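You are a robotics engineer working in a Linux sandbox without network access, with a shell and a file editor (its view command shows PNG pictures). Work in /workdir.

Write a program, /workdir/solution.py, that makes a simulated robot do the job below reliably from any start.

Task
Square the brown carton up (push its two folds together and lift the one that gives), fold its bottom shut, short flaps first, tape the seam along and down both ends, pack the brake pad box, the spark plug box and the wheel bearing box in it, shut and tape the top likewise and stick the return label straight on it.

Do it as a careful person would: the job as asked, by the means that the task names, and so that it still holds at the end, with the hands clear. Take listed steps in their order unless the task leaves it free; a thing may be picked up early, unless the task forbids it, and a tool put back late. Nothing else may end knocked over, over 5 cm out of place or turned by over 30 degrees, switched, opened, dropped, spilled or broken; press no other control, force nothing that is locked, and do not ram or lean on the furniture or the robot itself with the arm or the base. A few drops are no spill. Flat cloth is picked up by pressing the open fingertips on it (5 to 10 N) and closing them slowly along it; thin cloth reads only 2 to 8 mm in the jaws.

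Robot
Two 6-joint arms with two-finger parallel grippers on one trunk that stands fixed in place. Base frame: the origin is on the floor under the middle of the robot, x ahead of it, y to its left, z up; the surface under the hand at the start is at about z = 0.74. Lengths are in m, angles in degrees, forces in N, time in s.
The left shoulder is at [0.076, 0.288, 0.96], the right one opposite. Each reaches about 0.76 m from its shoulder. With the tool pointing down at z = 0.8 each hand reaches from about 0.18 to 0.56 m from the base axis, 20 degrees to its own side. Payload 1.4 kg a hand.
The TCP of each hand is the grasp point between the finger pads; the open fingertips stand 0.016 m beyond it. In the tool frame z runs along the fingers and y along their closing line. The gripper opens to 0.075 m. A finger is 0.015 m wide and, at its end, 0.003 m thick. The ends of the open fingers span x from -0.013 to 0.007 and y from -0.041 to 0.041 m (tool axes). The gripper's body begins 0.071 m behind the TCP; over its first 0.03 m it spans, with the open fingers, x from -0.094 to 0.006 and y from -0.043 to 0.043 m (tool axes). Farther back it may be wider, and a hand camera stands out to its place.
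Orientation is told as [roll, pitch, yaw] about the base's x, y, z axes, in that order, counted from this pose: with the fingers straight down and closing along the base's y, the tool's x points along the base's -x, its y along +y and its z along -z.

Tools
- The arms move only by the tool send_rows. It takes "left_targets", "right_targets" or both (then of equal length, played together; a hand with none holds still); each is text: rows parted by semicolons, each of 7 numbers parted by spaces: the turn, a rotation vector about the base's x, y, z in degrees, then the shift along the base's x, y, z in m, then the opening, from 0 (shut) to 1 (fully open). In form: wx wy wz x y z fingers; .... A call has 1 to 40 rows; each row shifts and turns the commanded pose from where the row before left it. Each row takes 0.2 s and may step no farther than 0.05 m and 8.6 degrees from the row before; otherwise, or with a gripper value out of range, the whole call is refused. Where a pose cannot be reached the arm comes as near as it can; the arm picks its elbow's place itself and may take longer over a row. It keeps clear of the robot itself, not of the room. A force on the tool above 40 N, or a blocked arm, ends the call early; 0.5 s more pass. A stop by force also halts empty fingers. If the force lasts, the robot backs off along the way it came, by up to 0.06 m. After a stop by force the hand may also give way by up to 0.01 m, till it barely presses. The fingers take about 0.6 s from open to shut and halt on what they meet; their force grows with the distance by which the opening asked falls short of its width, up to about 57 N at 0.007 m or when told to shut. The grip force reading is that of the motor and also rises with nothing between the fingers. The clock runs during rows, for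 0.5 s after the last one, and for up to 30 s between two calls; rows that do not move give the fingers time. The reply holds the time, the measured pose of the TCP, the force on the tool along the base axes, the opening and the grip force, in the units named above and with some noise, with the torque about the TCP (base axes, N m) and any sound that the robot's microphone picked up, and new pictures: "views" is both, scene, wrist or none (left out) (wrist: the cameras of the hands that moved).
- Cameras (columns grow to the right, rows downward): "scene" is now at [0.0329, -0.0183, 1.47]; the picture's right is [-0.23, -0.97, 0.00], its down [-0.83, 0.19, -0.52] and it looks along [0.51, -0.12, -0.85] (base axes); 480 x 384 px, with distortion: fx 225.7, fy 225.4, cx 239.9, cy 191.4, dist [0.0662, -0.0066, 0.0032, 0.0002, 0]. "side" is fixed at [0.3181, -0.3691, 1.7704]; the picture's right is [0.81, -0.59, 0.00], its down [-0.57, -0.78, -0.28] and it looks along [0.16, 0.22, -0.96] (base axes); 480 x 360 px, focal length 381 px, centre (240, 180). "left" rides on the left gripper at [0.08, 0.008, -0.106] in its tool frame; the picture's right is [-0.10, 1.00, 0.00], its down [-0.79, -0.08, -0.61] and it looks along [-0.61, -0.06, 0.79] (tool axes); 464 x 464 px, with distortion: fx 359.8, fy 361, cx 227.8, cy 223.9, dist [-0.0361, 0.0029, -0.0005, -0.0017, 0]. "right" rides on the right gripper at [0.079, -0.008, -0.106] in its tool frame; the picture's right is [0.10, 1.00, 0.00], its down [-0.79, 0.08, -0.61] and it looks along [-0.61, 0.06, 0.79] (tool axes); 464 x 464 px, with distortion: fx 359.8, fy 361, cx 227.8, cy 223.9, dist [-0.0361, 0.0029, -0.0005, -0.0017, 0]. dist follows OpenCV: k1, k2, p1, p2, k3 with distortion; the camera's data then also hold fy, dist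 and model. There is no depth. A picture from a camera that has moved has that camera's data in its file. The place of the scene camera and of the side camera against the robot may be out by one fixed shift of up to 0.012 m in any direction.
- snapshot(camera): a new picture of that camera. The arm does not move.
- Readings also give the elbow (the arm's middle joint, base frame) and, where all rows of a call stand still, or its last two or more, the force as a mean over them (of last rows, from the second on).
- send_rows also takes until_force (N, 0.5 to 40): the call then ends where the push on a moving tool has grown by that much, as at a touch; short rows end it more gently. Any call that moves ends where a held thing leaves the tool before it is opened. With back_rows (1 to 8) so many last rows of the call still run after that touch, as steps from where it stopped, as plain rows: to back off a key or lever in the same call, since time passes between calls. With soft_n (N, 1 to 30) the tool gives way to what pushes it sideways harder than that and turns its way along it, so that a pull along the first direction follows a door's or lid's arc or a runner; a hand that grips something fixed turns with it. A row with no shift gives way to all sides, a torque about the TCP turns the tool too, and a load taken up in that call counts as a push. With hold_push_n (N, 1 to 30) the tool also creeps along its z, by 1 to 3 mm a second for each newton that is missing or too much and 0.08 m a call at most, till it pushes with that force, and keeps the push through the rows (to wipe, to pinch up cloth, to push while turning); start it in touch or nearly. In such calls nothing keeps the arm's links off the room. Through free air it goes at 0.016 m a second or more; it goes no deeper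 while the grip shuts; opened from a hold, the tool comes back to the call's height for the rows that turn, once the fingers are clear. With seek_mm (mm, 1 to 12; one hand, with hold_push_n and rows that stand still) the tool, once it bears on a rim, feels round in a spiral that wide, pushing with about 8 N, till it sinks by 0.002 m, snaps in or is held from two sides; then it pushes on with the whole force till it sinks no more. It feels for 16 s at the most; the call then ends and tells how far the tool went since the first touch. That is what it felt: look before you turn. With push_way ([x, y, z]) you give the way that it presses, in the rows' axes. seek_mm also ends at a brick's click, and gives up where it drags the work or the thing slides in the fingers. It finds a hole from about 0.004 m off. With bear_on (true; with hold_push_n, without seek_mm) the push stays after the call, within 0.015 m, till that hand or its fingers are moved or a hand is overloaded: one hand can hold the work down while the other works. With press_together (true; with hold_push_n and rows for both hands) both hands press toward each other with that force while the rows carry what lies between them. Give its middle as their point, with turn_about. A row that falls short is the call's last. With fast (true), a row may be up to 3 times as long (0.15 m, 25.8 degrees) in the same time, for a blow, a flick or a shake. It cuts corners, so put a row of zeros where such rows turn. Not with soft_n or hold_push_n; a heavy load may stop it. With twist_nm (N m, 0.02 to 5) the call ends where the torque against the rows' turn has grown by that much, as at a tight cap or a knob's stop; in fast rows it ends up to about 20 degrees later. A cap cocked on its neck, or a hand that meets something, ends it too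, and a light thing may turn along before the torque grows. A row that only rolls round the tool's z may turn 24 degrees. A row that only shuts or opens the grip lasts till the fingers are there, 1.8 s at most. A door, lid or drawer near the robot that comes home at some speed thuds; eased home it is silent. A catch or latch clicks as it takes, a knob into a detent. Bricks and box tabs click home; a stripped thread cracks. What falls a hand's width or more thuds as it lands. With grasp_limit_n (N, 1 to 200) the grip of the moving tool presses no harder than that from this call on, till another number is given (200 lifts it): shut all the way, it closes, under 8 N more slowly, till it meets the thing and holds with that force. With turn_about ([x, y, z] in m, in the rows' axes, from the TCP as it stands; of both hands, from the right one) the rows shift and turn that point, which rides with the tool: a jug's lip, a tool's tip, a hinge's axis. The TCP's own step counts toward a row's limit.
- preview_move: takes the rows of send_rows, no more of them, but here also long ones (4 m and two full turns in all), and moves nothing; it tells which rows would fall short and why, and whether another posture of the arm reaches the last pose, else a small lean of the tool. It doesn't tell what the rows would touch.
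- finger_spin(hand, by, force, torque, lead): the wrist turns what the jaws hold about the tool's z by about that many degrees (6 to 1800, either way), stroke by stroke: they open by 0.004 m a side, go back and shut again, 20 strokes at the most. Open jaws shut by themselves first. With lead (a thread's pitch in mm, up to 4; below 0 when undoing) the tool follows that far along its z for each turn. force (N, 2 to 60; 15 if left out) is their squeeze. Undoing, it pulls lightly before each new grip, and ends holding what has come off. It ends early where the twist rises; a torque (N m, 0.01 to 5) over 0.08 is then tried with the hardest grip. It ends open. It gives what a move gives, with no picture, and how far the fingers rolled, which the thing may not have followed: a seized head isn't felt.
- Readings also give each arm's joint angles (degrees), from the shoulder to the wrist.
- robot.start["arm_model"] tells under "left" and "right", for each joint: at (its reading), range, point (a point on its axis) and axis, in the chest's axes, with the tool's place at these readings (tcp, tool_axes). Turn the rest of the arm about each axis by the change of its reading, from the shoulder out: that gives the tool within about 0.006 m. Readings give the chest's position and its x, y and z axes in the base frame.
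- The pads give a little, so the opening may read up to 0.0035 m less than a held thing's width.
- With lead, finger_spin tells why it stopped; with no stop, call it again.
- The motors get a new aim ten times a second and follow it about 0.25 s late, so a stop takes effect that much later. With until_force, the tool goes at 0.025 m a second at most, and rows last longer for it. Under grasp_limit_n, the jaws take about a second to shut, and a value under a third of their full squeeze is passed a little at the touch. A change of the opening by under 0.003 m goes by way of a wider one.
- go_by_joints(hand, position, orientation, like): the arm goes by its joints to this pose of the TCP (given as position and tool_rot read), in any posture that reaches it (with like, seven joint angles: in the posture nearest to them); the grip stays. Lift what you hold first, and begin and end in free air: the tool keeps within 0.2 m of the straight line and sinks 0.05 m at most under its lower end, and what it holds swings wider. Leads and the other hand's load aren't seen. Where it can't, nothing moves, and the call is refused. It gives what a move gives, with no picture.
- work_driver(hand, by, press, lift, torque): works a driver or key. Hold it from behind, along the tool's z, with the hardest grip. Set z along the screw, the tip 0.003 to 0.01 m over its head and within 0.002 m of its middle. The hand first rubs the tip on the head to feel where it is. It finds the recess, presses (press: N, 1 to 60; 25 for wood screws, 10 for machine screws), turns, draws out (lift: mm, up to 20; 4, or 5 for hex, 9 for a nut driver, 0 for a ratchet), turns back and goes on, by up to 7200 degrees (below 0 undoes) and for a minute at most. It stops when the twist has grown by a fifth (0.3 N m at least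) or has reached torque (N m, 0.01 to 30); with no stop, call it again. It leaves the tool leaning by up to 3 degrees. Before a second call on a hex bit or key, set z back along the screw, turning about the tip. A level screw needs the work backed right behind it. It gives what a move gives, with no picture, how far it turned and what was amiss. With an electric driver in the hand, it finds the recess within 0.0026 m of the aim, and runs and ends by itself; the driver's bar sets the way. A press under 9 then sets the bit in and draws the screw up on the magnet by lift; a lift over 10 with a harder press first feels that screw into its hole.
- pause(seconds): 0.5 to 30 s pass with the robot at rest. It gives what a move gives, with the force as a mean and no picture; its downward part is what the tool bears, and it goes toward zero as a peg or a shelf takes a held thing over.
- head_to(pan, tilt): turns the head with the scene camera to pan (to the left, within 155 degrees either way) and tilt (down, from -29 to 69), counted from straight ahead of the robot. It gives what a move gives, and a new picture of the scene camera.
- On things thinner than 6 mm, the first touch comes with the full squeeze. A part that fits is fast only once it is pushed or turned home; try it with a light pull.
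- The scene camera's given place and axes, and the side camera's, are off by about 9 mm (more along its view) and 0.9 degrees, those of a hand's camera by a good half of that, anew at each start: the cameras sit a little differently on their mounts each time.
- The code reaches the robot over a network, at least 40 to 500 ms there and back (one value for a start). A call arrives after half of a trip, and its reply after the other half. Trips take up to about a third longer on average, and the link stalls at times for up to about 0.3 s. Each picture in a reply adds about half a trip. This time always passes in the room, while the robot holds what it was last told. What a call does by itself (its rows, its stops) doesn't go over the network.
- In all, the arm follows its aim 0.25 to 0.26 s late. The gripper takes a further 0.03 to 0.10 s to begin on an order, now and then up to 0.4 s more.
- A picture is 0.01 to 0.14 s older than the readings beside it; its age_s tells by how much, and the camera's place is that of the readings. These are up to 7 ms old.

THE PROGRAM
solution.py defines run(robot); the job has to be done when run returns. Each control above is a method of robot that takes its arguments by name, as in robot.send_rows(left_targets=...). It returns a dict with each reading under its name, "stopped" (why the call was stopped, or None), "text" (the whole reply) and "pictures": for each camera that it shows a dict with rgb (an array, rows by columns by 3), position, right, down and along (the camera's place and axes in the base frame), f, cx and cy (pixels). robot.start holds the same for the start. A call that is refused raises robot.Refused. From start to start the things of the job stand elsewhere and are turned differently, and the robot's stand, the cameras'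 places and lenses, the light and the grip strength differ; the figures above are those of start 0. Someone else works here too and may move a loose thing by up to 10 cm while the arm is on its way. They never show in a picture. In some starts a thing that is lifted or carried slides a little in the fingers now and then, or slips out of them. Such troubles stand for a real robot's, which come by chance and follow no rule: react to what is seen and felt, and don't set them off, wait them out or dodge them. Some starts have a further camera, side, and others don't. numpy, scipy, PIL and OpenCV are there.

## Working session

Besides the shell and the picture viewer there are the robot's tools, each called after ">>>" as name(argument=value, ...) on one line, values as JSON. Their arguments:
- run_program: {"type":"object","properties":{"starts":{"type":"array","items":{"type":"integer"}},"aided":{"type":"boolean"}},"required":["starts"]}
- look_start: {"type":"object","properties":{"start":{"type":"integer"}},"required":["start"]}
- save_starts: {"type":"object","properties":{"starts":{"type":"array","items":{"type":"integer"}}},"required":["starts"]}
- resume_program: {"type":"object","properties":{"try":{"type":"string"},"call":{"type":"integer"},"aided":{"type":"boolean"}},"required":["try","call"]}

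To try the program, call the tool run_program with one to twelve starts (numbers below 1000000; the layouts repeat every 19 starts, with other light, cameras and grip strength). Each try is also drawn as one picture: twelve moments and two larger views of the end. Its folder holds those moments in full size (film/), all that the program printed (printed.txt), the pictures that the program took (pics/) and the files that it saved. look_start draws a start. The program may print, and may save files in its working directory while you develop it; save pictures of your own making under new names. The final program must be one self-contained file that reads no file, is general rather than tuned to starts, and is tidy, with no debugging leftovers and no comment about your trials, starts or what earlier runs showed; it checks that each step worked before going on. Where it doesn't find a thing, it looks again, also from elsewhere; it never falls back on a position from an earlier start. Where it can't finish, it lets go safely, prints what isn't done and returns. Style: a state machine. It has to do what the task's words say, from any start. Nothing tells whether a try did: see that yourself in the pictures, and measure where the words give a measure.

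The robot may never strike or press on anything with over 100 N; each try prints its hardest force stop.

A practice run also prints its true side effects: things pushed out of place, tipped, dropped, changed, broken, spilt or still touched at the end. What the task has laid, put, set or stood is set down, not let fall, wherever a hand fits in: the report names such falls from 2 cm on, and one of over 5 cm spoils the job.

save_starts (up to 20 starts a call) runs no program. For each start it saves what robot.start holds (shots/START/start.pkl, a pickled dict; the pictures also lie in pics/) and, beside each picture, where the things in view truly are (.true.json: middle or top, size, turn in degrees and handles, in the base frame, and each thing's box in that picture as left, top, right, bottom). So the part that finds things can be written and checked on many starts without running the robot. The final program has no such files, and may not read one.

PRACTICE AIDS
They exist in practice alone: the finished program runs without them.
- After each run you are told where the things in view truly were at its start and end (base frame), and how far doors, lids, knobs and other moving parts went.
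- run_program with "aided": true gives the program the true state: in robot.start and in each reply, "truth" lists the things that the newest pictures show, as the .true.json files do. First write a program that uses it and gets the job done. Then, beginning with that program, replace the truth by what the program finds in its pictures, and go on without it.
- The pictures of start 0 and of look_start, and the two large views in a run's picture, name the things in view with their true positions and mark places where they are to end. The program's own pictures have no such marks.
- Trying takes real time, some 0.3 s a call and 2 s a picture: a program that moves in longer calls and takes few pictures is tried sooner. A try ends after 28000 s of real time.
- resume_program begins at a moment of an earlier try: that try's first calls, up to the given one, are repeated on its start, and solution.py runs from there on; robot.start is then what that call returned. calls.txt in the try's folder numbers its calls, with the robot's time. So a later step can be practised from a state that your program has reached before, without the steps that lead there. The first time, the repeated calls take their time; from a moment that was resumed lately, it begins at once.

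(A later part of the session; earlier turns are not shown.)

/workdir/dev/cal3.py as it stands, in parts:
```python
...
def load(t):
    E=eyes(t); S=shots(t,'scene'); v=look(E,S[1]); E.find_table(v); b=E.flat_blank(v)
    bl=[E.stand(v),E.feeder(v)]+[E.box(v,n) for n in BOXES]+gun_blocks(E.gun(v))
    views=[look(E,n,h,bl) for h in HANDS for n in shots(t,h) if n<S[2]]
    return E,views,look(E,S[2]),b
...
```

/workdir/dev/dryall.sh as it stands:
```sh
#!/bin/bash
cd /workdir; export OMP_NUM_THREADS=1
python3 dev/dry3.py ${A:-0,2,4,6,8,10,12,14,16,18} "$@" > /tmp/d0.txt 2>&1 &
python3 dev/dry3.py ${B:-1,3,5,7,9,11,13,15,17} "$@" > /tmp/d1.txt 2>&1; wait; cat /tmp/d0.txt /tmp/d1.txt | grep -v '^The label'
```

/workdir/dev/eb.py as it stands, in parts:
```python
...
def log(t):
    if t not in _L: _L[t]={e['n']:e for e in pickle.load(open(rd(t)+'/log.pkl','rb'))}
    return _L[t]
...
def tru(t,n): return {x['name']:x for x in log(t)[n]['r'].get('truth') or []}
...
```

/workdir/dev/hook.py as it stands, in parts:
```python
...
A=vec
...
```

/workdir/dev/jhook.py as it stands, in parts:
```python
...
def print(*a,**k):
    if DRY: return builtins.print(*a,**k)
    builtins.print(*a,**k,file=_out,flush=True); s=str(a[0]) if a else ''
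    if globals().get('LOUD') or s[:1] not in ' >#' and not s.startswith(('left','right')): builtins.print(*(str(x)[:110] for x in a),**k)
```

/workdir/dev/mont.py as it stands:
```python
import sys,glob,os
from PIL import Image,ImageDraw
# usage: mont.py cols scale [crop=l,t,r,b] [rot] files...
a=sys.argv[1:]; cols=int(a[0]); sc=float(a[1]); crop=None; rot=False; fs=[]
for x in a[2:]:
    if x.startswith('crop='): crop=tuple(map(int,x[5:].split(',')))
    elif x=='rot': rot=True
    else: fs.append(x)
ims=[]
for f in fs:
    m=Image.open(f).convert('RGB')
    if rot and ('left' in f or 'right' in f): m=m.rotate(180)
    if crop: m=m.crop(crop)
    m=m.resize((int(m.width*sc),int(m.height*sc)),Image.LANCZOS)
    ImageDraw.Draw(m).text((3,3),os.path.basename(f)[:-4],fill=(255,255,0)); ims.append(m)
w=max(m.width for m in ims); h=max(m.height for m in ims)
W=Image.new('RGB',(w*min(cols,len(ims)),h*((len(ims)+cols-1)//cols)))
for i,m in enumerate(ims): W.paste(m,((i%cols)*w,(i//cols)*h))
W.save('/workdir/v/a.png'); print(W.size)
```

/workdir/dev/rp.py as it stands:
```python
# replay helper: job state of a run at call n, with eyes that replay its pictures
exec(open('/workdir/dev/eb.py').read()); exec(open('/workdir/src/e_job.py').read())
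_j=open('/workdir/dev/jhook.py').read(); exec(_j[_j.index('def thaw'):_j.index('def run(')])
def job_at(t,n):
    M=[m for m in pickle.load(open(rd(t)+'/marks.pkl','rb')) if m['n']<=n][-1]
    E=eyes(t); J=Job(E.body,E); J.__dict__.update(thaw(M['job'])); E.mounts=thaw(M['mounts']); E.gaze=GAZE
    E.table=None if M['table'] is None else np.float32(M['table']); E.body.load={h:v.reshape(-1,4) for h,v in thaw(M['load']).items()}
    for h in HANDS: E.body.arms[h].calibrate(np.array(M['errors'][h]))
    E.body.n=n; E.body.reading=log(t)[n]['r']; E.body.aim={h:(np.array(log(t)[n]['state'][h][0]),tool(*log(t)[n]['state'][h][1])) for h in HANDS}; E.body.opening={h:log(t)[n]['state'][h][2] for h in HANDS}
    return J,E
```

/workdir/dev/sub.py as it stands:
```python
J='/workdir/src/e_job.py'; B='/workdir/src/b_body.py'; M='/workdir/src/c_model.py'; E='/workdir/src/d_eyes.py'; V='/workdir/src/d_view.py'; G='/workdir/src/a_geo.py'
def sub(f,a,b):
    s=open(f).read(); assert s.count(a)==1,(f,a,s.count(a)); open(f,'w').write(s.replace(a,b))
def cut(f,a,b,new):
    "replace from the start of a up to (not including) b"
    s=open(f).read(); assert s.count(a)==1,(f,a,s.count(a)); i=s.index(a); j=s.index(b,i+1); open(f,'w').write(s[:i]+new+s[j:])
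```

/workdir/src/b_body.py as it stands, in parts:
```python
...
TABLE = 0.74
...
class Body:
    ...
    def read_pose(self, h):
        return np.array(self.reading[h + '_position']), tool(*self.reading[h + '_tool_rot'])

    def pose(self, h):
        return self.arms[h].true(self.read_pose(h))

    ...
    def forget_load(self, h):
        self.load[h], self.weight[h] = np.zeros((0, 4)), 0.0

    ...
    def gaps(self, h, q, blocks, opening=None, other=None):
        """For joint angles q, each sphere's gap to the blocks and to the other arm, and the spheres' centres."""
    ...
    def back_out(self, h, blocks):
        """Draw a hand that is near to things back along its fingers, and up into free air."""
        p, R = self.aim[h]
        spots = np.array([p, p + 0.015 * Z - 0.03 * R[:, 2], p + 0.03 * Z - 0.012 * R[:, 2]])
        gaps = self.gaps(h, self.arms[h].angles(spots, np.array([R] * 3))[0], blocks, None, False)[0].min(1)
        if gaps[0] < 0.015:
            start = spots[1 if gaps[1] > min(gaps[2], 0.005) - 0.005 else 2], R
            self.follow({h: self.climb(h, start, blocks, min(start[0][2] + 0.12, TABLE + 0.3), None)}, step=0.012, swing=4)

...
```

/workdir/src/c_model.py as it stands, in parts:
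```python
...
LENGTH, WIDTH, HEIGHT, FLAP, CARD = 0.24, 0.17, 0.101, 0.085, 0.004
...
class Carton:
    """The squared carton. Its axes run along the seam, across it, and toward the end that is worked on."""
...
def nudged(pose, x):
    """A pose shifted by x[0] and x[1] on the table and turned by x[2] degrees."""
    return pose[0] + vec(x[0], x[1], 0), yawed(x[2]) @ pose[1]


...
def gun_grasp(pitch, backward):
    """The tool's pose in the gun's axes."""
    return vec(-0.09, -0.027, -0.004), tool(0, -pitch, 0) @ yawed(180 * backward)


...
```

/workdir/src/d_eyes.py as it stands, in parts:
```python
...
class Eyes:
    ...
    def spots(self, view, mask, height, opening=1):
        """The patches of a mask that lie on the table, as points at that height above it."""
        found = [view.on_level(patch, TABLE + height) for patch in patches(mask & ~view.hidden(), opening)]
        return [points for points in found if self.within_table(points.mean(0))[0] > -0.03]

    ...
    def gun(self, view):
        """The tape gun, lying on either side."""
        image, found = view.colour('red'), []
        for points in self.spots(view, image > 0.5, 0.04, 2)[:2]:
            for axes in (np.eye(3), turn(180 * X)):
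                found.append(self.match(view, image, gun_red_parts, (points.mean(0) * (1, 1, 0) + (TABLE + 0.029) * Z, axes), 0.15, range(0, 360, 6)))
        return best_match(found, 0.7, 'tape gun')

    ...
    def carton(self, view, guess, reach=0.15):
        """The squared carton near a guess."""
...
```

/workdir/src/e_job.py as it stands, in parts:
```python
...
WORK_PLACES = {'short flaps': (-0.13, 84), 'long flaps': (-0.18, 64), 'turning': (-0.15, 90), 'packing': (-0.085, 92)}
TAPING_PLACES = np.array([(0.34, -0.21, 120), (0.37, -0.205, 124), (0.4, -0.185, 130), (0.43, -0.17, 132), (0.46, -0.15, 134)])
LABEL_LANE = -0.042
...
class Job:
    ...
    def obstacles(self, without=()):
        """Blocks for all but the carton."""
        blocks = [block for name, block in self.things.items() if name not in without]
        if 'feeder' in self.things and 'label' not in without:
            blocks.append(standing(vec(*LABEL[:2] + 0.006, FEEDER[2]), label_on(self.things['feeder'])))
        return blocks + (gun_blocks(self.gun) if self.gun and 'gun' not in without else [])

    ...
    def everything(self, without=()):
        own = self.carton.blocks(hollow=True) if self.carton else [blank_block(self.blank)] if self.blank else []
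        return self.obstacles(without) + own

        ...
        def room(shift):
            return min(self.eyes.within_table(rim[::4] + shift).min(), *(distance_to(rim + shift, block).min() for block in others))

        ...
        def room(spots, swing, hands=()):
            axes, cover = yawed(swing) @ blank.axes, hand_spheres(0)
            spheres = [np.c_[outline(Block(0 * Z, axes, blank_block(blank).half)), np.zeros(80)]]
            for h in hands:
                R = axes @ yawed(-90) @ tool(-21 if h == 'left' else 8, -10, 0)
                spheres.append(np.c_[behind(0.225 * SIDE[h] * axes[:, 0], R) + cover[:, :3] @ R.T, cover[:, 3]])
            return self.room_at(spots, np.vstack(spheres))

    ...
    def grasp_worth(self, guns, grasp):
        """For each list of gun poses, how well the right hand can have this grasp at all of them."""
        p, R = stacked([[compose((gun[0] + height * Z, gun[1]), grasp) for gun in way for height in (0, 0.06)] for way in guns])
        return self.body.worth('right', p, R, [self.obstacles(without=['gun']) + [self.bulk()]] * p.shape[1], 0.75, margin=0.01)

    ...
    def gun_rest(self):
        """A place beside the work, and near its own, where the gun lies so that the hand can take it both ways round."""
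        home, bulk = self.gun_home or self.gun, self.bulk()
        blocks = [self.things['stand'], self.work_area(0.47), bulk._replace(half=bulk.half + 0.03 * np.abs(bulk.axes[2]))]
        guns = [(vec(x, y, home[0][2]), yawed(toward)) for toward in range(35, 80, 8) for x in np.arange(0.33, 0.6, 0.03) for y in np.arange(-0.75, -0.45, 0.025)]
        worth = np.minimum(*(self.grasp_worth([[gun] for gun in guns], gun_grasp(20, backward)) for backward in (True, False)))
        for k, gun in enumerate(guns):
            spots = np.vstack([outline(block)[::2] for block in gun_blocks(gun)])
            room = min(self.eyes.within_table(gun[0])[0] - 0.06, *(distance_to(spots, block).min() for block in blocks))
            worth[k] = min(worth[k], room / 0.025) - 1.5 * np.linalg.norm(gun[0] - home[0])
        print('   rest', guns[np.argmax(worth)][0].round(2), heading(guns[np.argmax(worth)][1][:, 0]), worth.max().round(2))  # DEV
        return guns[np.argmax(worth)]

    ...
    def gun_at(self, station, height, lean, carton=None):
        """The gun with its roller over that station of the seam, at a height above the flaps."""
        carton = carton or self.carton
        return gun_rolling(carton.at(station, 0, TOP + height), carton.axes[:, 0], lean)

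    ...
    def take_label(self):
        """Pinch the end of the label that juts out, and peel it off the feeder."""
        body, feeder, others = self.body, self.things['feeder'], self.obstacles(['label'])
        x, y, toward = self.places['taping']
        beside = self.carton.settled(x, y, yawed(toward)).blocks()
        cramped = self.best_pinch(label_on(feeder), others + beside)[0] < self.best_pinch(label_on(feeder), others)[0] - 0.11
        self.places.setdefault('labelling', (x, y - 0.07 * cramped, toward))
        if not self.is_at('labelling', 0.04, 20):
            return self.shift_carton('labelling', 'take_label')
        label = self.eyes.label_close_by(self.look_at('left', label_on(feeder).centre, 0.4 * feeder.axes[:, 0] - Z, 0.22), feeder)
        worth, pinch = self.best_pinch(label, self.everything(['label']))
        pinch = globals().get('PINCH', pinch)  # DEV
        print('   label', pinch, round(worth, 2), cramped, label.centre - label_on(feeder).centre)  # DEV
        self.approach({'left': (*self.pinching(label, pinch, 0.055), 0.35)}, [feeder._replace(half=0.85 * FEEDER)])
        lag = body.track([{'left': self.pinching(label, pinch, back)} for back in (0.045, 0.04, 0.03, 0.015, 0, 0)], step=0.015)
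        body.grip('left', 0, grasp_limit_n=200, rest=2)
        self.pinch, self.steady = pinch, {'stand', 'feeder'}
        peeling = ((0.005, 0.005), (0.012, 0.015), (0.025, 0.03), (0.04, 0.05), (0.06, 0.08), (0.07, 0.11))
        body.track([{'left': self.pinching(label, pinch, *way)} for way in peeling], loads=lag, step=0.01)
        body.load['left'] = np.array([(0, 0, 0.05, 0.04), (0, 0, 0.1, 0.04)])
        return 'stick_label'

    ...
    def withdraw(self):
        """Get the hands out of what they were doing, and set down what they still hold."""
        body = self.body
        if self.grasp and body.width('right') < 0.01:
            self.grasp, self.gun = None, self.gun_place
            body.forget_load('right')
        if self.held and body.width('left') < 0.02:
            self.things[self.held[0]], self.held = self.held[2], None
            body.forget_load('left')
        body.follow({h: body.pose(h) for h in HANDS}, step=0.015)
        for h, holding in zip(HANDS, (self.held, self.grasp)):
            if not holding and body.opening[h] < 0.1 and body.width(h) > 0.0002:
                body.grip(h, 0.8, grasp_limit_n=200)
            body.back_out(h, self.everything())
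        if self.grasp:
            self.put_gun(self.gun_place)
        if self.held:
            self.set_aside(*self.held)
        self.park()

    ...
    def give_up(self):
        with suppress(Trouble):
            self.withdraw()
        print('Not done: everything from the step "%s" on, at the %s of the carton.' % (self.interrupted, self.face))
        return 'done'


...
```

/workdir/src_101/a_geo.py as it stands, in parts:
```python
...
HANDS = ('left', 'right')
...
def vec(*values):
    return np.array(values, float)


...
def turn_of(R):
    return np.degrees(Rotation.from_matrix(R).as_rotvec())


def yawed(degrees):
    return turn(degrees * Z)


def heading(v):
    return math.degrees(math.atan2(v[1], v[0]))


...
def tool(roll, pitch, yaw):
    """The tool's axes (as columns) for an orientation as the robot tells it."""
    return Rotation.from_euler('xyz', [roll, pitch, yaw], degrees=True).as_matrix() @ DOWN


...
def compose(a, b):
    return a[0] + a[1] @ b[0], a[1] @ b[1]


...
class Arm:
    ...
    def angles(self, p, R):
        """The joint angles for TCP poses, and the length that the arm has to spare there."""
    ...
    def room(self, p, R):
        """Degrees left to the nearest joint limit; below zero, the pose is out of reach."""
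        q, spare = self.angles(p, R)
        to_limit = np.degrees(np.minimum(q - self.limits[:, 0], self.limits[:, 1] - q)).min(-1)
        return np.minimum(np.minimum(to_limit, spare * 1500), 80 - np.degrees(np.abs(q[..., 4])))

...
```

```bash
cd /workdir; cat > /tmp/t.py <<'E'
exec(open('/workdir/dev/rp.py').read())
t='102_start47'
J,E=job_at(t,448)
L=log(t)
for n in range(449,484):
    e=L[n]; r=e['r']
    if e['name']=='snapshot' and 'right' not in e['pics']: continue
    E.body.reading=r
    st=e['state']['right']
    print(n,e['name'],np.round(r['right_position'],3),np.round(r['right_tool_rot']),np.round(r['right_joint angles']),np.round(r['right_ft_force']),'%.3f'%r['right_opening'],'true',E.body.pose('right')[0].round(3), 'aim',np.round(st[0],3),(r['stopped'] or '')[:50], 'reach' if 'out of reach' in r['text'] else '')
print(J.gun[0],heading(J.gun[1][:,0]),np.degrees(E.body.arms['right'].errors).round(1),E.mounts['right'])
for n in (449,450,451,452,453,456,460):
    T=tru(t,n)
    for k in T:
        if 'gun' in k or 'dispenser' in k: print(n,k,{a:b for a,b in T[k].items() if a not in('name','box')})
E
python3 /tmp/t.py
```

```text
450 send_rows [ 0.418 -0.733  0.856] [-11. -17.  42.] [-51.  72.   0.  20.  78.  73. -90.] [-2.  2. -0.] 0.056 true [ 0.393 -0.736  0.845] aim [ 0.377 -0.708  0.836]  
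451 snapshot [ 0.418 -0.733  0.856] [-11. -17.  42.] [-51.  72.   0.  20.  78.  73. -90.] [-2.  2. -0.] 0.056 true [ 0.393 -0.736  0.845] aim [ 0.377 -0.708  0.836]  
452 send_rows [ 0.45  -0.691  0.816] [ -6. -18.  45.] [-46.  76.   0.  19.  78.  72. -89.] [-3.  2.  3.] 0.056 true [ 0.425 -0.695  0.806] aim [ 0.419 -0.681  0.815]  
453 send_rows [ 0.452 -0.692  0.82 ] [ -7. -18.  45.] [-46.  74.   0.  23.  76.  72. -89.] [-5.  3.  2.] 0.056 true [ 0.427 -0.696  0.81 ] aim [ 0.418 -0.674  0.809]  
454 send_rows [ 0.45  -0.69   0.816] [ -6. -18.  45.] [-46.  74.   0.  24.  76.  72. -89.] [-9.  8.  7.] 0.055 true [ 0.425 -0.694  0.806] aim [ 0.416 -0.668  0.785]  
455 send_rows [ 0.447 -0.687  0.813] [ -6. -18.  44.] [-46.  71.   0.  30.  73.  72. -88.] [-1. -2. 12.] 0.056 true [ 0.422 -0.691  0.803] aim [ 0.412 -0.659  0.756]  
456 send_rows [ 0.444 -0.685  0.811] [ -8. -18.  44.] [-46.  65.   0.  43.  64.  72. -88.] [-4. -1. 19.] 0.056 true [ 0.419 -0.688  0.801] aim [ 0.401 -0.642  0.726]  
457 send_rows [ 0.436 -0.67   0.808] [ -4. -20.  43.] [-46.  65.   0.  43.  68.  71. -87.] [-2. -2. 21.] 0.000 true [ 0.412 -0.674  0.8  ] aim [ 0.401 -0.642  0.726]  
458 send_rows [ 0.439 -0.674  0.82 ] [ -5. -20.  43.] [-46.  65.   0.  41.  69.  71. -87.] [-1.  2.  0.] 0.000 true [ 0.415 -0.678  0.811] aim [ 0.412 -0.674  0.8  ]  
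459 send_rows [ 0.439 -0.674  0.82 ] [ -5. -20.  43.] [-46.  65.   0.  41.  69.  71. -87.] [-2.  1.  1.] 0.000 true [ 0.415 -0.678  0.811] aim [ 0.412 -0.674  0.8  ]  
460 send_rows [ 0.186 -0.557  1.028] [ -2. -18. -55.] [-63.  -3.   0.  96.  69.  89.  -8.] [-0.  0.  1.] 0.000 true [ 0.174 -0.551  1.022] aim [ 0.17 -0.55  1.02]  
463 send_rows [ 0.41  -0.714  0.846] [ -6. -17.  40.] [-51.  70.   0.  26.  79.  73. -89.] [-3.  4. -2.] 0.056 true [ 0.385 -0.717  0.837] aim [ 0.382 -0.705  0.835]  
464 snapshot [ 0.41  -0.714  0.846] [ -6. -17.  40.] [-51.  70.   0.  26.  79.  73. -89.] [-3.  4. -2.] 0.056 true [ 0.385 -0.717  0.837] aim [ 0.382 -0.705  0.835]  
465 send_rows [ 0.454 -0.696  0.827] [ -9. -17.  48.] [-46.  74.   0.  22.  76.  72. -92.] [-5.  5. -2.] 0.056 true [ 0.429 -0.701  0.817] aim [ 0.414 -0.682  0.813]  
466 send_rows [ 0.449 -0.692  0.815] [ -7. -17.  49.] [-46.  75.   0.  22.  78.  72. -93.] [ 3. -3.  3.] 0.056 true [ 0.424 -0.696  0.806] aim [ 0.405 -0.67   0.798]  
467 send_rows [ 0.451 -0.692  0.813] [ -8. -18.  49.] [-46.  74.   0.  24.  76.  71. -93.] [-8.  9.  8.] 0.056 true [ 0.426 -0.696  0.803] aim [ 0.402 -0.664  0.776]  
468 send_rows [ 0.436 -0.676  0.799] [ -2. -19.  47.] [-46.  72.   0.  30.  76.  71. -93.] [ 2. -5. 13.] 0.056 true [ 0.411 -0.679  0.791] aim [ 0.392 -0.653  0.75 ]  
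469 send_rows [ 0.438 -0.678  0.806] [ -6. -18.  48.] [-46.  65.   0.  44.  66.  71. -93.] [-0. -4. 20.] 0.056 true [ 0.413 -0.682  0.797] aim [ 0.386 -0.646  0.727]  
470 send_rows [ 0.433 -0.674  0.805] [ -5. -19.  48.] [-46.  64.   0.  45.  67.  71. -93.] [-2. -2. 20.] 0.000 true [ 0.409 -0.678  0.796] aim [ 0.386 -0.646  0.727]  
471 send_rows [ 0.434 -0.676  0.811] [ -6. -19.  48.] [-47.  64.   0.  45.  67.  71. -93.] [-3.  2. -0.] 0.000 true [ 0.41  -0.679  0.802] aim [ 0.409 -0.678  0.796]  
472 send_rows [ 0.428 -0.678  0.96 ] [-15. -18.  51.] [-47.  53.   0.  32.  82.  71. -93.] [-1.  1. -2.] 0.000 true [ 0.406 -0.683  0.95 ] aim [ 0.399 -0.677  0.959]  
473 send_rows [ 0.429 -0.679  0.962] [-15. -18.  51.] [-47.  53.   0.  31.  82.  71. -93.] [-0.  0. -1.] 0.000 true [ 0.406 -0.684  0.951] aim [ 0.399 -0.677  0.959]  
474 send_rows [ 0.185 -0.556  1.027] [ -2. -17. -55.] [-63.  -3.   0.  96.  69.  89.  -8.] [ 2. -1.  2.] 0.000 true [ 0.173 -0.55   1.022] aim [ 0.17 -0.55  1.02]  
477 send_rows [ 0.422 -0.717  0.852] [-8. -7. 44.] [-47.  70.   0.  25.  78.  82. -90.] [-2.  4. -2.] 0.056 true [ 0.396 -0.72   0.841] aim [ 0.386 -0.702  0.837]  
478 snapshot [ 0.422 -0.717  0.852] [-8. -7. 44.] [-47.  70.   0.  25.  78.  82. -90.] [-2.  4. -2.] 0.056 true [ 0.396 -0.72   0.841] aim [ 0.386 -0.702  0.837]  
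479 send_rows [ 0.457 -0.691  0.829] [-8. -8. 49.] [-42.  73.   0.  23.  76.  82. -91.] [-3.  3. -1.] 0.056 true [ 0.431 -0.696  0.818] aim [ 0.419 -0.679  0.813]  
480 send_rows [ 0.452 -0.686  0.806] [-6. -8. 49.] [-42.  74.   0.  25.  75.  82. -91.] [-12.   9.   1.] 0.056 true [ 0.426 -0.691  0.796] aim [ 0.413 -0.669  0.797]  
481 send_rows [ 0.439 -0.674  0.789] [-1. -8. 49.] [-42.  76.   0.  25.  78.  82. -91.] [ 3. -4.  1.] 0.056 true [ 0.414 -0.678  0.78 ] aim [ 0.411 -0.662  0.783]  
482 send_rows [ 0.43  -0.664  0.782] [ 1. -8. 49.] [-42.  71.   0.  37.  73.  82. -91.] [ 2. -4.  4.] 0.056 true [ 0.405 -0.667  0.774] aim [ 0.414 -0.662  0.773]  
483 send_rows [ 0.434 -0.667  0.796] [-7. -8. 50.] [-42.  60.   0.  56.  58.  82. -92.] [ 2. -3.  8.] 0.056 true [ 0.409 -0.671  0.786] aim [ 0.407 -0.654  0.762]  
[ 0.4464 -0.6294  0.7656] 34.66951924742586 [-2.8  0.9  0.1  2.7  1.7 -0.2] [-0.0013 -0.0031  0.0015 -0.0994 -0.1705 -0.0776]
449 red tape gun {'centre': [0.452, -0.655, 0.769], 'size': [0.307, 0.125, 0.058], 'yaw': 38.0, 'tilt': 0, 'foot_top_z': [0.74, 0.798], 'handles': [[0.39, -0.727, 0.769]]}
450 red tape gun {'centre': [0.452, -0.655, 0.769], 'size': [0.307, 0.125, 0.058], 'yaw': 38.0, 'tilt': 0, 'foot_top_z': [0.74, 0.798], 'handles': [[0.39, -0.727, 0.769]]}
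451 red tape gun {'centre': [0.452, -0.655, 0.769], 'size': [0.307, 0.125, 0.058], 'yaw': 38.0, 'tilt': 0, 'foot_top_z': [0.74, 0.798], 'handles': [[0.39, -0.727, 0.769]]}
452 red tape gun {'centre': [0.452, -0.655, 0.769], 'size': [0.307, 0.125, 0.058], 'yaw': 38.0, 'tilt': 0, 'foot_top_z': [0.74, 0.798], 'handles': [[0.39, -0.727, 0.769]]}
453 red tape gun {'centre': [0.452, -0.655, 0.769], 'size': [0.307, 0.125, 0.058], 'yaw': 38.0, 'tilt': 0, 'foot_top_z': [0.74, 0.798], 'handles': [[0.39, -0.727, 0.769]]}
456 red tape gun {'centre': [0.452, -0.655, 0.769], 'size': [0.307, 0.125, 0.058], 'yaw': 38.0, 'tilt': 0, 'foot_top_z': [0.74, 0.798], 'handles': [[0.39, -0.726, 0.769]]}
460 red tape gun {'centre': [0.459, -0.655, 0.769], 'size': [0.307, 0.125, 0.058], 'yaw': 39.0, 'tilt': 0, 'foot_top_z': [0.74, 0.798], 'handles': [[0.397, -0.727, 0.769]]}
```

```bash
cd /workdir; cat > /tmp/t.py <<'E'
exec(open('/workdir/dev/rp.py').read())
t='102_start47'
J,E=job_at(t,448)
L=log(t); A=E.body.arms['right']
print(np.degrees(A.limits).round(), A.links)
for n in list(range(450,457))+[463,465,466,477,479,480,481,482]:
    e=L[n]; r=e['r']
    if e['name']=='snapshot': continue
    E.body.reading=r
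    st=e['state']['right']; aim=(np.array(st[0]),tool(*st[1]))
    print(n,'cmd',np.degrees(A.angles(*aim)[0]-A.errors).round(),'read',np.degrees(A.angles(*E.body.read_pose('right'))[0]).round(),np.round(r['right_joint angles']),np.round(st[1]), 'room',A.room(*aim).round(1))
print(L[450]['r']['text'][:1500])
E
python3 /tmp/t.py
```

```text
[[-151.  170.]
 [ -87.  119.]
 [ -12.  161.]
 [ -72.  104.]
 [ -86.   90.]
 [-118.  118.]] [0.264  0.2522 0.0739]
450 cmd [-51.  68.  15.  94.  18.  92.] read [-51.  72.   6.  92.  17.  90.] [-51.  72.   0.  20.  78.  73. -90.] [ -0. -20.  38.] room 6.8
452 cmd [-46.  70.  15.  90.  18.  88.] read [-46.  76.   6.  92.  17.  89.] [-46.  76.   0.  19.  78.  72. -89.] [ -0. -20.  40.] room 6.8
453 cmd [-45.  71.  15.  91.  19.  88.] read [-46.  73.  10.  89.  18.  89.] [-46.  74.   0.  23.  76.  72. -89.] [  2. -21.  39.] room 6.8
454 cmd [-45.  74.  15.  91.  19.  88.] read [-46.  73.  11.  89.  18.  89.] [-46.  74.   0.  24.  76.  72. -89.] [  4. -21.  38.] room 6.7
455 cmd [-45.  74.  22.  86.  20.  87.] read [-46.  71.  16.  86.  18.  88.] [-46.  71.   0.  30.  73.  72. -88.] [  7. -21.  37.] room 14.0
456 cmd [-45.  71.  35.  77.  21.  87.] read [-46.  65.  30.  78.  18.  88.] [-46.  65.   0.  43.  64.  72. -88.] [  8. -22.  37.] room 24.8
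463 cmd [-50.  68.  15.  93.  18.  91.] read [-51.  69.  12.  92.  17.  89.] [-51.  70.   0.  26.  79.  73. -89.] [ -0. -20.  38.] room 6.7
465 cmd [-46.  71.  15.  92.  18.  93.] read [-46.  73.   9.  90.  18.  92.] [-46.  74.   0.  22.  76.  72. -92.] [  0. -20.  44.] room 6.7
466 cmd [-46.  72.  15.  94.  19.  94.] read [-46.  74.   9.  91.  18.  93.] [-46.  75.   0.  22.  78.  72. -93.] [  4. -21.  43.] room 6.8
477 cmd [-47.  68.  15.  94.   8.  92.] read [-47.  69.  12.  91.   7.  90.] [-47.  70.   0.  25.  78.  82. -90.] [  0. -10.  42.] room 6.7
479 cmd [-42.  71.  15.  91.   8.  91.] read [-42.  73.  10.  90.   8.  91.] [-42.  73.   0.  23.  76.  82. -91.] [ -0. -10.  46.] room 6.8
480 cmd [-42.  72.  15.  92.   9.  91.] read [-42.  74.  12.  88.   8.  91.] [-42.  74.   0.  25.  75.  82. -91.] [  4. -10.  46.] room 6.8
481 cmd [-42.  73.  18.  91.   9.  92.] read [-42.  76.  12.  92.   8.  91.] [-42.  76.   0.  25.  78.  82. -91.] [  5. -11.  46.] room 9.3
482 cmd [-42.  69.  27.  83.  10.  92.] read [-42.  71.  24.  86.   8.  91.] [-42.  71.   0.  37.  73.  82. -91.] [  3. -11.  46.] room 18.7
t: 972.9
left_position: [0.1649, 0.5467, 1.0186]
left_tool_rot: [0.3, -12.4, 61.1]
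left_ft_force: [-0.3, 0.6, -0.3]
left_ft_torque: [0.02, -0.02, 0.04]
left_opening: 0.0489
left_gripper_force: 0.1
left_joint angles: [-66.6, -2.1, 0.0, 97.0, 72.8, 89.2, -5.3]
left_elbow: [0.0621, 0.3088, 1.2257]
right_position: [0.4181, -0.7332, 0.856]
right_tool_rot: [-11.0, -17.0, 41.7]
right_ft_force: [-2.0, 1.6, -0.4]
right_ft_torque: [-0.23, -0.15, -0.03]
right_opening: 0.0558
right_gripper_force: 0.0
right_joint angles: [-51.2, 71.7, 0.0, 19.5, 78.2, 72.8, -89.6]
right_elbow: [0.2293, -0.5108, 1.0442]
right joints allow a turn about the tool's z of: [0.0, -20.0]
chest position: [0.0002, -0.0001, 0.9601]
chest axes: [[1.0, 0.0, 0.0], [0.0, 1.0, 0.0], [0.0, 0.0, 1.0]]
head pan, tilt: [-14.9, 55.1]
```

```bash
cd /workdir; cat > /tmp/t.py <<'E'
exec(open('/workdir/dev/rp.py').read())
t='102_start49'
J,E=job_at(t,436); B=E.body; A=B.arms['right']; B.forget_load('right')
print(J.places['taping'],J.carton.centre,heading(J.carton.axes[:,0]),np.degrees(A.errors).round(1),J.grasp[0],turn_of(J.grasp[1]@gun_grasp(20,True)[1].T))
def rep(x,y,hd):
    K=Carton(vec(x,y,TABLE+HEIGHT/2),yawed(hd)); o=[]
    for way in ((-0.175,-0.045,-20),(-0.136,-0.045,-20),(-0.1,0.01,16),(0.147,0.004,60),(0.147,-0.05,60),(0.185,-0.04,27)):
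        pose=compose(J.gun_at(*way,K),gun_grasp(20,True)); q=A.angles(*pose)[0]
        g=B.gaps('right',q-A.errors,[],0.3,False)[0]
        o.append('%3.0f/%3.0f(%d)'%(A.room(*pose),1e3*g.min(),g.argmin()))
    print(x,y,hd,' '.join(o))
for x,y,h0 in ((0.34,-0.21,120),(0.37,-0.205,124),(0.4,-0.185,130),(0.43,-0.17,132)):
    for hd in (h0-10,h0-5,h0,h0+5): rep(x,y,hd)
    rep(x,y-0.02,h0); rep(x,y+0.02,h0); rep(x-0.02,y,h0)
E
python3 /tmp/t.py; grep -h "^   K\|## .* tape$" runs/102_start*/dev.txt | grep -B1 "tape$" | grep K | cut -c1-60 | head -30
```

```text
[0.385, -0.195, 127.0] [ 0.375  -0.2027  0.8775] 129.79336770599852 [ 0.6  0.2  0.2 -0.6 -1.7 -4.3] [-0.0949 -0.0287  0.0014] [-0.0564 -4.4694 -0.5603]
0.34 -0.21 110  17/150(43)  19/124(43)  32/142(43)   1/ 48(49)   1/ 16(43)  16/ 69(43)
0.34 -0.21 115  15/168(43)  17/145(43)  33/149(43)   2/ 28(47)   2/ 16(43)  18/ 62(47)
0.34 -0.21 120  14/168(43)  15/165(43)  35/154(54)   2/  6(47)   2/  6(47)  20/ 56(47)
0.34 -0.21 125  13/166(54)  14/168(43)  37/158(54)   3/-12(47)   3/-12(47)  21/ 43(37)
0.34 -0.22999999999999998 120  13/168(54)  14/168(43)  36/156(54)   2/  6(47)   2/  6(47)  20/ 57(37)
0.34 -0.19 120  16/168(43)  17/161(43)  34/153(54)   3/  6(47)   3/  6(47)  19/ 49(47)
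0.32 -0.21 120  13/168(43)  14/148(43)  33/145(43)   1/-13(47)   1/-13(47)  16/ 37(37)
0.37 -0.205 114  18/168(43)  20/166(43)  36/160(54)   5/ 53(49)   5/ 16(43)  22/ 68(43)
0.37 -0.205 119  16/168(43)  18/168(43)  38/163(54)   6/ 36(47)   6/ 16(43)  24/ 68(43)
0.37 -0.205 124  15/163(54)  16/168(43)  40/166(54)   7/ 18(47)   7/ 16(43)  26/ 68(43)
0.37 -0.205 129  13/157(54)  14/166(54)  42/166(52)   7/  0(45)   7/  0(45)  29/ 65(44)
0.37 -0.22499999999999998 124  13/160(54)  15/168(43)  41/162(52)   6/ 18(47)   6/ 16(43)  27/ 68(43)
0.37 -0.185 124  16/166(54)  18/168(43)  39/165(54)   7/ 18(47)   7/ 16(43)  26/ 68(47)
0.35 -0.205 124  14/167(54)  15/168(43)  37/160(54)   4/  0(47)   4/  0(47)  23/ 55(37)
0.4 -0.185 120  19/165(54)  21/168(43)  42/170(54)  10/ 56(48)  10/ 16(43)  29/ 69(43)
0.4 -0.185 125  17/159(54)  19/167(54)  44/171(52)  11/ 39(47)  11/ 16(43)  32/ 68(43)
0.4 -0.185 130  15/152(54)  17/162(54)  46/168(52)  13/ 23(47)  13/ 16(43)  33/ 68(43)
0.4 -0.185 135  14/142(54)  15/156(54)  40/167(52)  14/ 11(45)  14/ 11(45)  28/ 68(43)
0.4 -0.205 130  14/148(54)  15/160(54)  42/165(52)  12/ 28(47)  12/ 16(43)  29/ 68(43)
0.4 -0.165 130  17/155(54)  18/165(54)  46/172(52)  13/ 23(47)  13/ 16(43)  34/ 68(43)
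0.38 -0.185 130  15/157(54)  16/166(54)  43/170(52)   9/  7(47)   9/  7(47)  31/ 68(43)
0.43 -0.17 122  21/159(54)  23/166(54)  48/171(52)  14/ 68(49)  14/ 20(43)  34/ 76(43)
0.43 -0.17 127  19/151(54)  21/161(54)  50/169(52)  16/ 56(48)  16/ 17(43)  37/ 72(43)
0.43 -0.17 132  17/141(54)  18/155(54)  46/168(52)  18/ 42(47)  18/ 16(43)  34/ 70(43)
0.43 -0.17 137  15/128(54)  16/146(54)  41/167(52)  20/ 37(37)  20/ 16(43)  29/ 69(43)
0.43 -0.19 132  15/136(54)  16/152(54)  43/167(52)  18/ 45(47)  18/ 16(43)  30/ 70(43)
0.43 -0.15000000000000002 132  18/145(54)  20/157(54)  50/169(52)  18/ 42(47)  18/ 16(43)  38/ 70(43)
0.41 -0.17 132  16/148(54)  17/160(54)  46/169(52)  15/ 26(47)  15/ 16(43)  34/ 68(43)
   K 176 [ 405 -184] 131 [92 91 55 65] | true [ 332 -243] -5
   K 497 [ 417 -192] 129 [91 91 54 60] | true [ 478 -141] -5
   K 218 [ 404 -187] 133 [92 91 52 64] | true [ 345 -244] -4
   K 499 [ 408 -195] 129 [91 91 54 63] | true [ 481 -138] -5
   K 166 [ 406 -180] 130 [93 91 55 65] | true [ 348 -230] -5
   K 448 [ 412 -191] 131 [91 91 70 53] | true [ 483 -124] -4
   K 196 [ 408 -192] 133 [92 92 60 54] | true [ 337 -247] -4
   K 502 [ 414 -197] 129 [92 92 66 54] | true [ 475 -140] -5
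   K 527 [ 413 -198] 130 [92 92 58 56] | true [ 474 -140] -5
   K 223 [ 383 -202] 128 [91 91 56 66] | true [ 313 -254] -5
   K 311 [ 377 -205] 130 [90 90 90 90] | true [ 307 -257] -5
   K 398 [ 375 -203] 130 [90 90 90 90] | true [ 305 -255] -5
   K 232 [ 450 -166] 134 [92 93 55 66] | true [ 387 -225] -4
   K 338 [ 452 -161] 135 [90 90 90 90] | true [ 389 -221] -4
   K 444 [ 451 -160] 135 [90 90 90 90] | true [ 388 -220] -4
   K 534 [ 456 -158] 137 [90 90 90 90] | true [ 395 -221] -4
   K 641 [ 455 -155] 137 [90 90 90 90] | true [ 393 -217] -4
   K 182 [ 407 -182] 132 [93 92 54 63] | true [ 340 -228] -4
   K 495 [ 413 -185] 129 [91 91 54 62] | true [ 477 -116] -5
   K 253 [ 405 -194] 135 [92 92 65 59] | true [ 349 -245] -4
   K 321 [ 400 -191] 132 [90 92 57 59] | true [ 338 -246] -4
   K 174 [ 451 -165] 133 [92 91 54 67] | true [ 384 -225] -4
   K 292 [ 451 -162] 134 [90 90 90 90] | true [ 384 -223] -4
   K 412 [ 448 -156] 136 [90 90 90 90] | true [ 382 -219] -4
   K 533 [ 448 -152] 136 [90 90 90 90] | true [ 384 -215] -4
   K 621 [ 450 -148] 137 [90 90 90 90] | true [ 386 -212] -4
```

```bash
cd /workdir; cp -r src src_102; cat > /tmp/ed.py <<'E'
exec(open('/workdir/dev/sub.py').read())
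sub(G,"np.minimum(to_limit, spare * 1500)","np.minimum(to_limit, (spare - 0.005) * 1200)")
sub(J,"[(0.34, -0.21, 120), (0.37, -0.205, 124), (0.4, -0.185, 130), (0.43, -0.17, 132), (0.46, -0.15, 134)]","[(0.34, -0.21, 116), (0.37, -0.205, 120), (0.4, -0.185, 126), (0.43, -0.17, 131), (0.46, -0.15, 134)]")
sub(J,"""        worth = np.minimum(*(self.grasp_worth([[gun] for gun in guns], gun_grasp(20, backward)) for backward in (True, False)))
""","""        ways = [[gun, nudged(gun, (0.007, -0.01, 0))] for gun in guns]
        worth = np.minimum(*(self.grasp_worth(ways, gun_grasp(20, backward)) for backward in (True, False)))
""")
sub(B,"""            start = spots[1 if gaps[1] > min(gaps[2], 0.005) - 0.005 else 2], R
""","""            start = spots[np.argmax(np.minimum(gaps, 0.005) + (0, 0.013, 0.008))], R
""")
sub(J,"""        for h, holding in zip(HANDS, (self.held, self.grasp)):
""","""        for h, holding in zip(HANDS, (self.held or self.pinch, self.grasp)):
""")
sub(J,"""            body.back_out(h, self.everything())
""","""            with suppress(Trouble):
                body.back_out(h, self.everything())
""")
sub(J,"""        body, feeder, others = self.body, self.things['feeder'], self.obstacles(['label'])
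""","""        if self.pinch:
            return 'stick_label'
        body, feeder, others = self.body, self.things['feeder'], self.obstacles(['label'])
""")
E
python3 /tmp/ed.py; (dev/dryall.sh > /tmp/dry.txt 2>&1 &) ; ls runs | grep -E "^09[4-6]|100_start11"; for d in runs/09[456]_* runs/100_start11; do echo $d; grep -n -i "left the tool" $d/dev.txt | cut -c1-160; python3 - <<E
import pickle
L=pickle.load(open('$d/log.pkl','rb'))
last=None
for e in L:
    for x in e['r'].get('truth') or []:
        if 'gun' in x['name'] and e['name']=='snapshot' and 'scene' in e['pics']:
            k=(x['tilt'],x['yaw'],tuple(x['centre']),tuple(x['foot_top_z']))
            if k!=last: print('  ',e['n'],k,x.get('handles')); last=k
E
done
```

```text
094_start14
095_start14
096_start14
100_start11
runs/094_start14
runs/095_start14
runs/096_start14
   178 (0, 10.0, (0.484, -0.481, 0.769), (0.74, 0.798)) [[0.395, -0.514, 0.769]]
   204 (0, 36.0, (0.519, -0.509, 0.769), (0.74, 0.798)) [[0.453, -0.578, 0.769]]
runs/100_start11
   6 (0, 15.0, (0.338, -0.494, 0.769), (0.74, 0.798)) [[0.253, -0.535, 0.769]]
   59 (0, 35.0, (0.329, -0.665, 0.769), (0.74, 0.798)) [[0.262, -0.733, 0.769]]
   228 (88, 127.0, (0.522, -0.435, 0.986), (0.82, 1.153)) [[0.535, -0.449, 1.08]]
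   293 (0, 34.0, (0.328, -0.675, 0.769), (0.74, 0.798)) [[0.26, -0.741, 0.769]]
   517 (0, 42.0, (0.472, -0.703, 0.769), (0.74, 0.798)) [[0.415, -0.779, 0.769]]grep: runs/094_start14/dev.txt: No such file or directory
grep: runs/095_start14/dev.txt: No such file or directory
grep: runs/096_start14/dev.txt: No such file or directory
grep: runs/100_start11/dev.txt: No such file or directory
```

```bash
cd /workdir; sed -i 's/(0, 0.013, 0.008)/(0, 0.008, 0.003)/' src/b_body.py; cat > /tmp/t.py <<'E'
import pickle,glob,os
for d in sorted(glob.glob('/workdir/runs/*')):
    if int(d.split('/')[-1][:3])<80 or not os.path.exists(d+'/log.pkl'): continue
    try: L=pickle.load(open(d+'/log.pkl','rb'))
    except Exception as x: continue
    drop=False; last=None
    for e in L:
        if 'left the tool' in (e['r'].get('stopped') or ''): print(d[14:],e['n'],'DROP',e['r']['stopped'][:70],e['r']['right_position'],e['r']['left_position'], e['r']['right_opening']); drop=True
        for x in e['r'].get('truth') or []:
            if 'gun' in x['name'] and drop and x['foot_top_z'][0]<0.745 and e['name']=='snapshot' and 'scene' in e['pics']:
                k=(x['tilt'],x['yaw'],tuple(x['centre']),tuple(x['foot_top_z']))
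                if k!=last: print('     ',e['n'],k,x.get('handles')); last=k
E
python3 /tmp/t.py; ls runs/094_start14 runs/095_start14 | head -40
```

```text
088_start14 255 DROP stopped in row 1 (right hand): the held thing left the tool; the comma [0.4978, -0.5549, 0.8356] [0.16, 0.5482, 1.0183] 0.0
      337 (0, 43.0, (0.559, -0.521, 0.769), (0.74, 0.798)) [[0.503, -0.598, 0.769]]
094_start14 214 DROP stopped in row 9 (right hand): the held thing left the tool; the comma [0.5872, -0.5518, 1.01] [0.1564, 0.5462, 1.0142] 0.0
095_start14 214 DROP stopped in row 9 (right hand): the held thing left the tool; the comma [0.5865, -0.5492, 1.0083] [0.1563, 0.5462, 1.0142] 0.0
096_start14 214 DROP stopped in row 31 (right hand): the held thing left the tool; the comm [0.5654, -0.4751, 1.0941] [0.1563, 0.5466, 1.0144] 0.0001
100_start11 371 DROP stopped in row 12 (left hand): the held thing left the tool; the comma [0.1698, -0.5442, 1.0219] [0.5242, 0.1495, 0.9996] 0.0001
      377 (0, 34.0, (0.328, -0.675, 0.769), (0.74, 0.798)) [[0.26, -0.741, 0.769]]
100_start11 511 DROP stopped in row 13 (right hand): the held thing left the tool; the comm [0.4479, -0.6749, 0.9908] [0.1697, 0.552, 1.0206] 0.0002
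      517 (0, 42.0, (0.472, -0.703, 0.769), (0.74, 0.798)) [[0.415, -0.779, 0.769]]
102_start49 92 DROP stopped in row 8 (left hand): the held thing left the tool; the comman [0.1716, -0.5509, 1.0201] [0.2461, 0.1997, 0.815] 0.0561
      98 (0, 34.0, (0.333, -0.66, 0.769), (0.74, 0.798)) [[0.265, -0.726, 0.769]]
      302 (0, 34.0, (0.336, -0.667, 0.769), (0.74, 0.798)) [[0.268, -0.734, 0.769]]
      389 (0, 36.0, (0.337, -0.676, 0.769), (0.74, 0.798)) [[0.271, -0.744, 0.769]]
runs/094_start14:
c220_scene.png
calls.txt
film
film.png
log.pkl
marks.pkl
pics
printed.txt
solution.py

runs/095_start14:
c220_scene.png
c221_scene.png
c223_right.png
c236_scene.png
calls.txt
film
film.png
log.pkl
marks.pkl
pics
printed.txt
solution.py
```

```bash
cd /workdir; cat dev/jhook.py; python3 - <<'E'
import pickle,glob
for t in ('094','095','096'):
    d=glob.glob('/workdir/runs/%s*'%t)[0]
    L=pickle.load(open(d+'/log.pkl','rb')); M=pickle.load(open(d+'/marks.pkl','rb'))
    print(t,L[0]['n'],L[-1]['n'],[(m['n'],m['state']) for m in M][-6:],list(M[-1]['job']))
    for e in L:
        if e['pics']: print('  ',e['n'],list(e['pics']),[(x['centre'],x['yaw'],x['tilt'],x['foot_top_z']) for x in e['r'].get('truth') or [] if 'gun' in x['name']])
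E
python3 dev/mont.py 3 1 runs/094_start14/c220_scene.png runs/095_start14/c221_scene.png runs/096_start14/c22*_scene.png
```

```text
import base64, traceback
DRY='dry' in sys.argv[0]
def freeze(o):
    if isinstance(o,Carton): return ('$C',o.centre.tolist(),o.axes.tolist(),[float(v) for v in o.flaps],o.legs)
    if isinstance(o,np.ndarray): return ('$A',o.tolist())
    if hasattr(o,'_fields'): return ('$N',type(o).__name__,[freeze(v) for v in o])
    if isinstance(o,dict): return {k:freeze(v) for k,v in o.items()}
    if isinstance(o,(list,tuple)): return type(o)(freeze(v) for v in o)
    return o.item() if isinstance(o,np.generic) else o
def thaw(o):
    if isinstance(o,tuple) and o and isinstance(o[0],str) and o[0][:1]=='$':
        return Carton(np.array(o[1]),np.array(o[2]),o[3],o[4]) if o[0]=='$C' else np.array(o[1]) if o[0]=='$A' else globals()[o[1]](*thaw(o[2]))
    if isinstance(o,dict): return {k:thaw(v) for k,v in o.items()}
    if isinstance(o,(list,tuple)): return type(o)(thaw(v) for v in o)
    return o
def run(robot):
    b=Dev(robot,globals().get('STATE')); job=Job(b,Eyes(b)); state='survey'; marks=[]; b.job=job
    if 'JOB' in globals():
        state=JOB['state']; job.__dict__.update(thaw(JOB['job'])); b.load={h:v.reshape(-1,4) for h,v in thaw(JOB['load']).items()}; b.weight={h:(3.6 if h=='right' else 2.0)*(len(b.load[h])>3) for h in HANDS}; job.eyes.gaze=GAZE; job.eyes.mounts=thaw(JOB['mounts']); job.eyes.table=np.float32(JOB['table']); [b.arms[h].calibrate(np.array(JOB['errors'][h])) for h in HANDS]; b.random=np.random.default_rng(JOB['n']); job.places or not job.work_x or job.plan_places()
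    try:
        for _ in range(120):
            marks.append(dict(n=b.n,state=state,job=freeze({k:v for k,v in job.__dict__.items() if k not in('body','eyes','failures','visits')}),load=freeze(b.load),mounts=freeze(job.eyes.mounts),table=None if job.eyes.table is None else job.eyes.table.tolist(),errors={h:b.arms[h].errors.tolist() for h in HANDS}))
            if len(marks)<2 or marks[-2]['state']!=state: print('##',b.n,state)
            if state in STOP or not hasattr(job,state) or sum(m['state']==state for m in marks[-9:])>7 or job.visits['recover']>globals().get('MAXREC',4): break
            state=job.step(state)
    finally: b.flush(); pickle.dump(marks,open('marks.pkl','wb'))
if DRY: Body.lags=lambda *a: False

NAMES={'stand':('leaflet',90),'feeder':('label feeder',90),'spark':('spark plug box',180),'brake':('brake pad box',180),'bearing':('wheel bearing box',90)}
def versus(job):
    T={**{t['name']:t for t in job.body.robot.start.get('truth') or []},**job.body.truth()}; out=[]
    L=[(n,b.centre,heading(b.axes[:,0]),*NAMES[n]) for n,b in job.things.items() if n!='stand']
    if job.gun: L.append(('gun',job.gun[0]+job.gun[1]@GUN_MIDDLE,heading(job.gun[1][:,0]),'red tape gun',360))
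    if job.blank: L.append(('blank',job.blank.fold-0.12*job.blank.axes[:,0],heading(-job.blank.axes[:,0]),'brown carton',360))
    print('   vs',*['%s %s %.0f'%(n,((c-T[tn]['centre'])[:2]*1000).round().astype(int),wrap(hd-T[tn]['yaw'],per)) for n,c,hd,tn,per in L if tn in T],sep='|')
_sa=Job.see_all
def see_all(s): _sa(s); s.eyes.mounts['scene'].any() and versus(s)
Job.see_all=see_all

_sc=Job.see_carton
def see_carton(s):
    try: c=_sc(s)
    finally:
        T=s.body.truth(); t=T.get('brown carton',{})
    fl=' '.join('%s %.0f'%(''.join(w[0] for w in n.split()[2:]),t['now']) for n,t in T.items() if 'now' in t and abs(t['now'])>2.5)
    if t: print('   K',s.body.n,(c.centre[:2]*1e3).round().astype(int),round(heading(c.axes[:,0])),np.round(c.flaps).astype(int),'| true',(np.array(t['centre'][:2])*1e3).round().astype(int),round(t['yaw']),fl)
    return c
Job.see_carton=see_carton

_T=Trouble.__init__
def _ti(s,*a):
    Exception.__init__(s,*a); s.where=[f.name+':%d'%f.lineno for f in traceback.extract_stack()[-4:-1]]
Trouble.__init__=_ti
Trouble.__str__=lambda s:'%s %s'%(s.args[0][:150],s.where)

_roll=Job.roll
def roll(s,*a,**k):
    r=_roll(s,*a,**k)
    if globals().get('ROLLS'):
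        g=compose(s.body.pose('right'),invert(s.grasp)); K=s.carton; b=s.body; I=lambda v:' '.join('%d'%round(x) for x in v)
        print(b.n,I(1e3*K.axes.T@(g[0]+g[1]@ROLLER-K.at(0,0,TOP))),'a%.0f'%math.degrees(math.atan2(-g[1][:,0]@K.axes[:,0],-g[1][2,0])),'F',I((K.axes.T@b.force('right'))[[0,2]]),'L',I(K.axes.T@b.force('left')))
    return r
Job.roll=roll

import builtins
_out=None if DRY else open('dev.txt','w')
def print(*a,**k):
    if DRY: return builtins.print(*a,**k)
    builtins.print(*a,**k,file=_out,flush=True); s=str(a[0]) if a else ''
    if globals().get('LOUD') or s[:1] not in ' >#' and not s.startswith(('left','right')): builtins.print(*(str(x)[:110] for x in a),**k)
094 214 220 [(213, 'tape'), (214, 'recover'), (220, 'take_gun')] ['things', 'gun', 'gun_home', 'work_x', 'places', 'blank', 'carton', 'face', 'grasp', 'gun_place', 'held', 'flip', 'lag', 'interrupted']
   220 ['scene'] []
095 214 236 [(213, 'tape'), (214, 'recover'), (220, 'take_gun'), (229, 'recover'), (236, 'take_gun')] ['things', 'gun', 'gun_home', 'work_x', 'places', 'blank', 'carton', 'face', 'grasp', 'gun_place', 'held', 'flip', 'lag', 'interrupted']
   220 ['scene'] []
   221 ['scene'] []
   223 ['right'] [([0.566, -0.533, 0.769], 51.0, 0, [0.74, 0.798])]
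   236 ['scene'] []
096 176 220 [(175, 'take_gun'), (187, 'take_gun'), (202, 'take_gun'), (213, 'tape'), (214, 'recover'), (220, 'recover')] ['things', 'gun', 'gun_home', 'work_x', 'places', 'blank', 'carton', 'face', 'grasp', 'gun_place', 'held', 'flip', 'lag', 'interrupted']
   178 ['scene'] [([0.484, -0.481, 0.769], 10.0, 0, [0.74, 0.798])]
   187 ['scene'] [([0.484, -0.481, 0.769], 10.0, 0, [0.74, 0.798])]
   188 ['scene'] [([0.484, -0.481, 0.769], 10.0, 0, [0.74, 0.798])]
   190 ['right'] [([0.484, -0.481, 0.769], 10.0, 0, [0.74, 0.798])]
   199 ['right'] [([0.512, -0.509, 0.809], 37.0, 2, [0.773, 0.844])]
   204 ['scene'] [([0.519, -0.509, 0.769], 36.0, 0, [0.74, 0.798])]
   206 ['right'] [([0.519, -0.509, 0.769], 36.0, 0, [0.74, 0.798])]
   220 ['scene'] []
(1440, 384)
```

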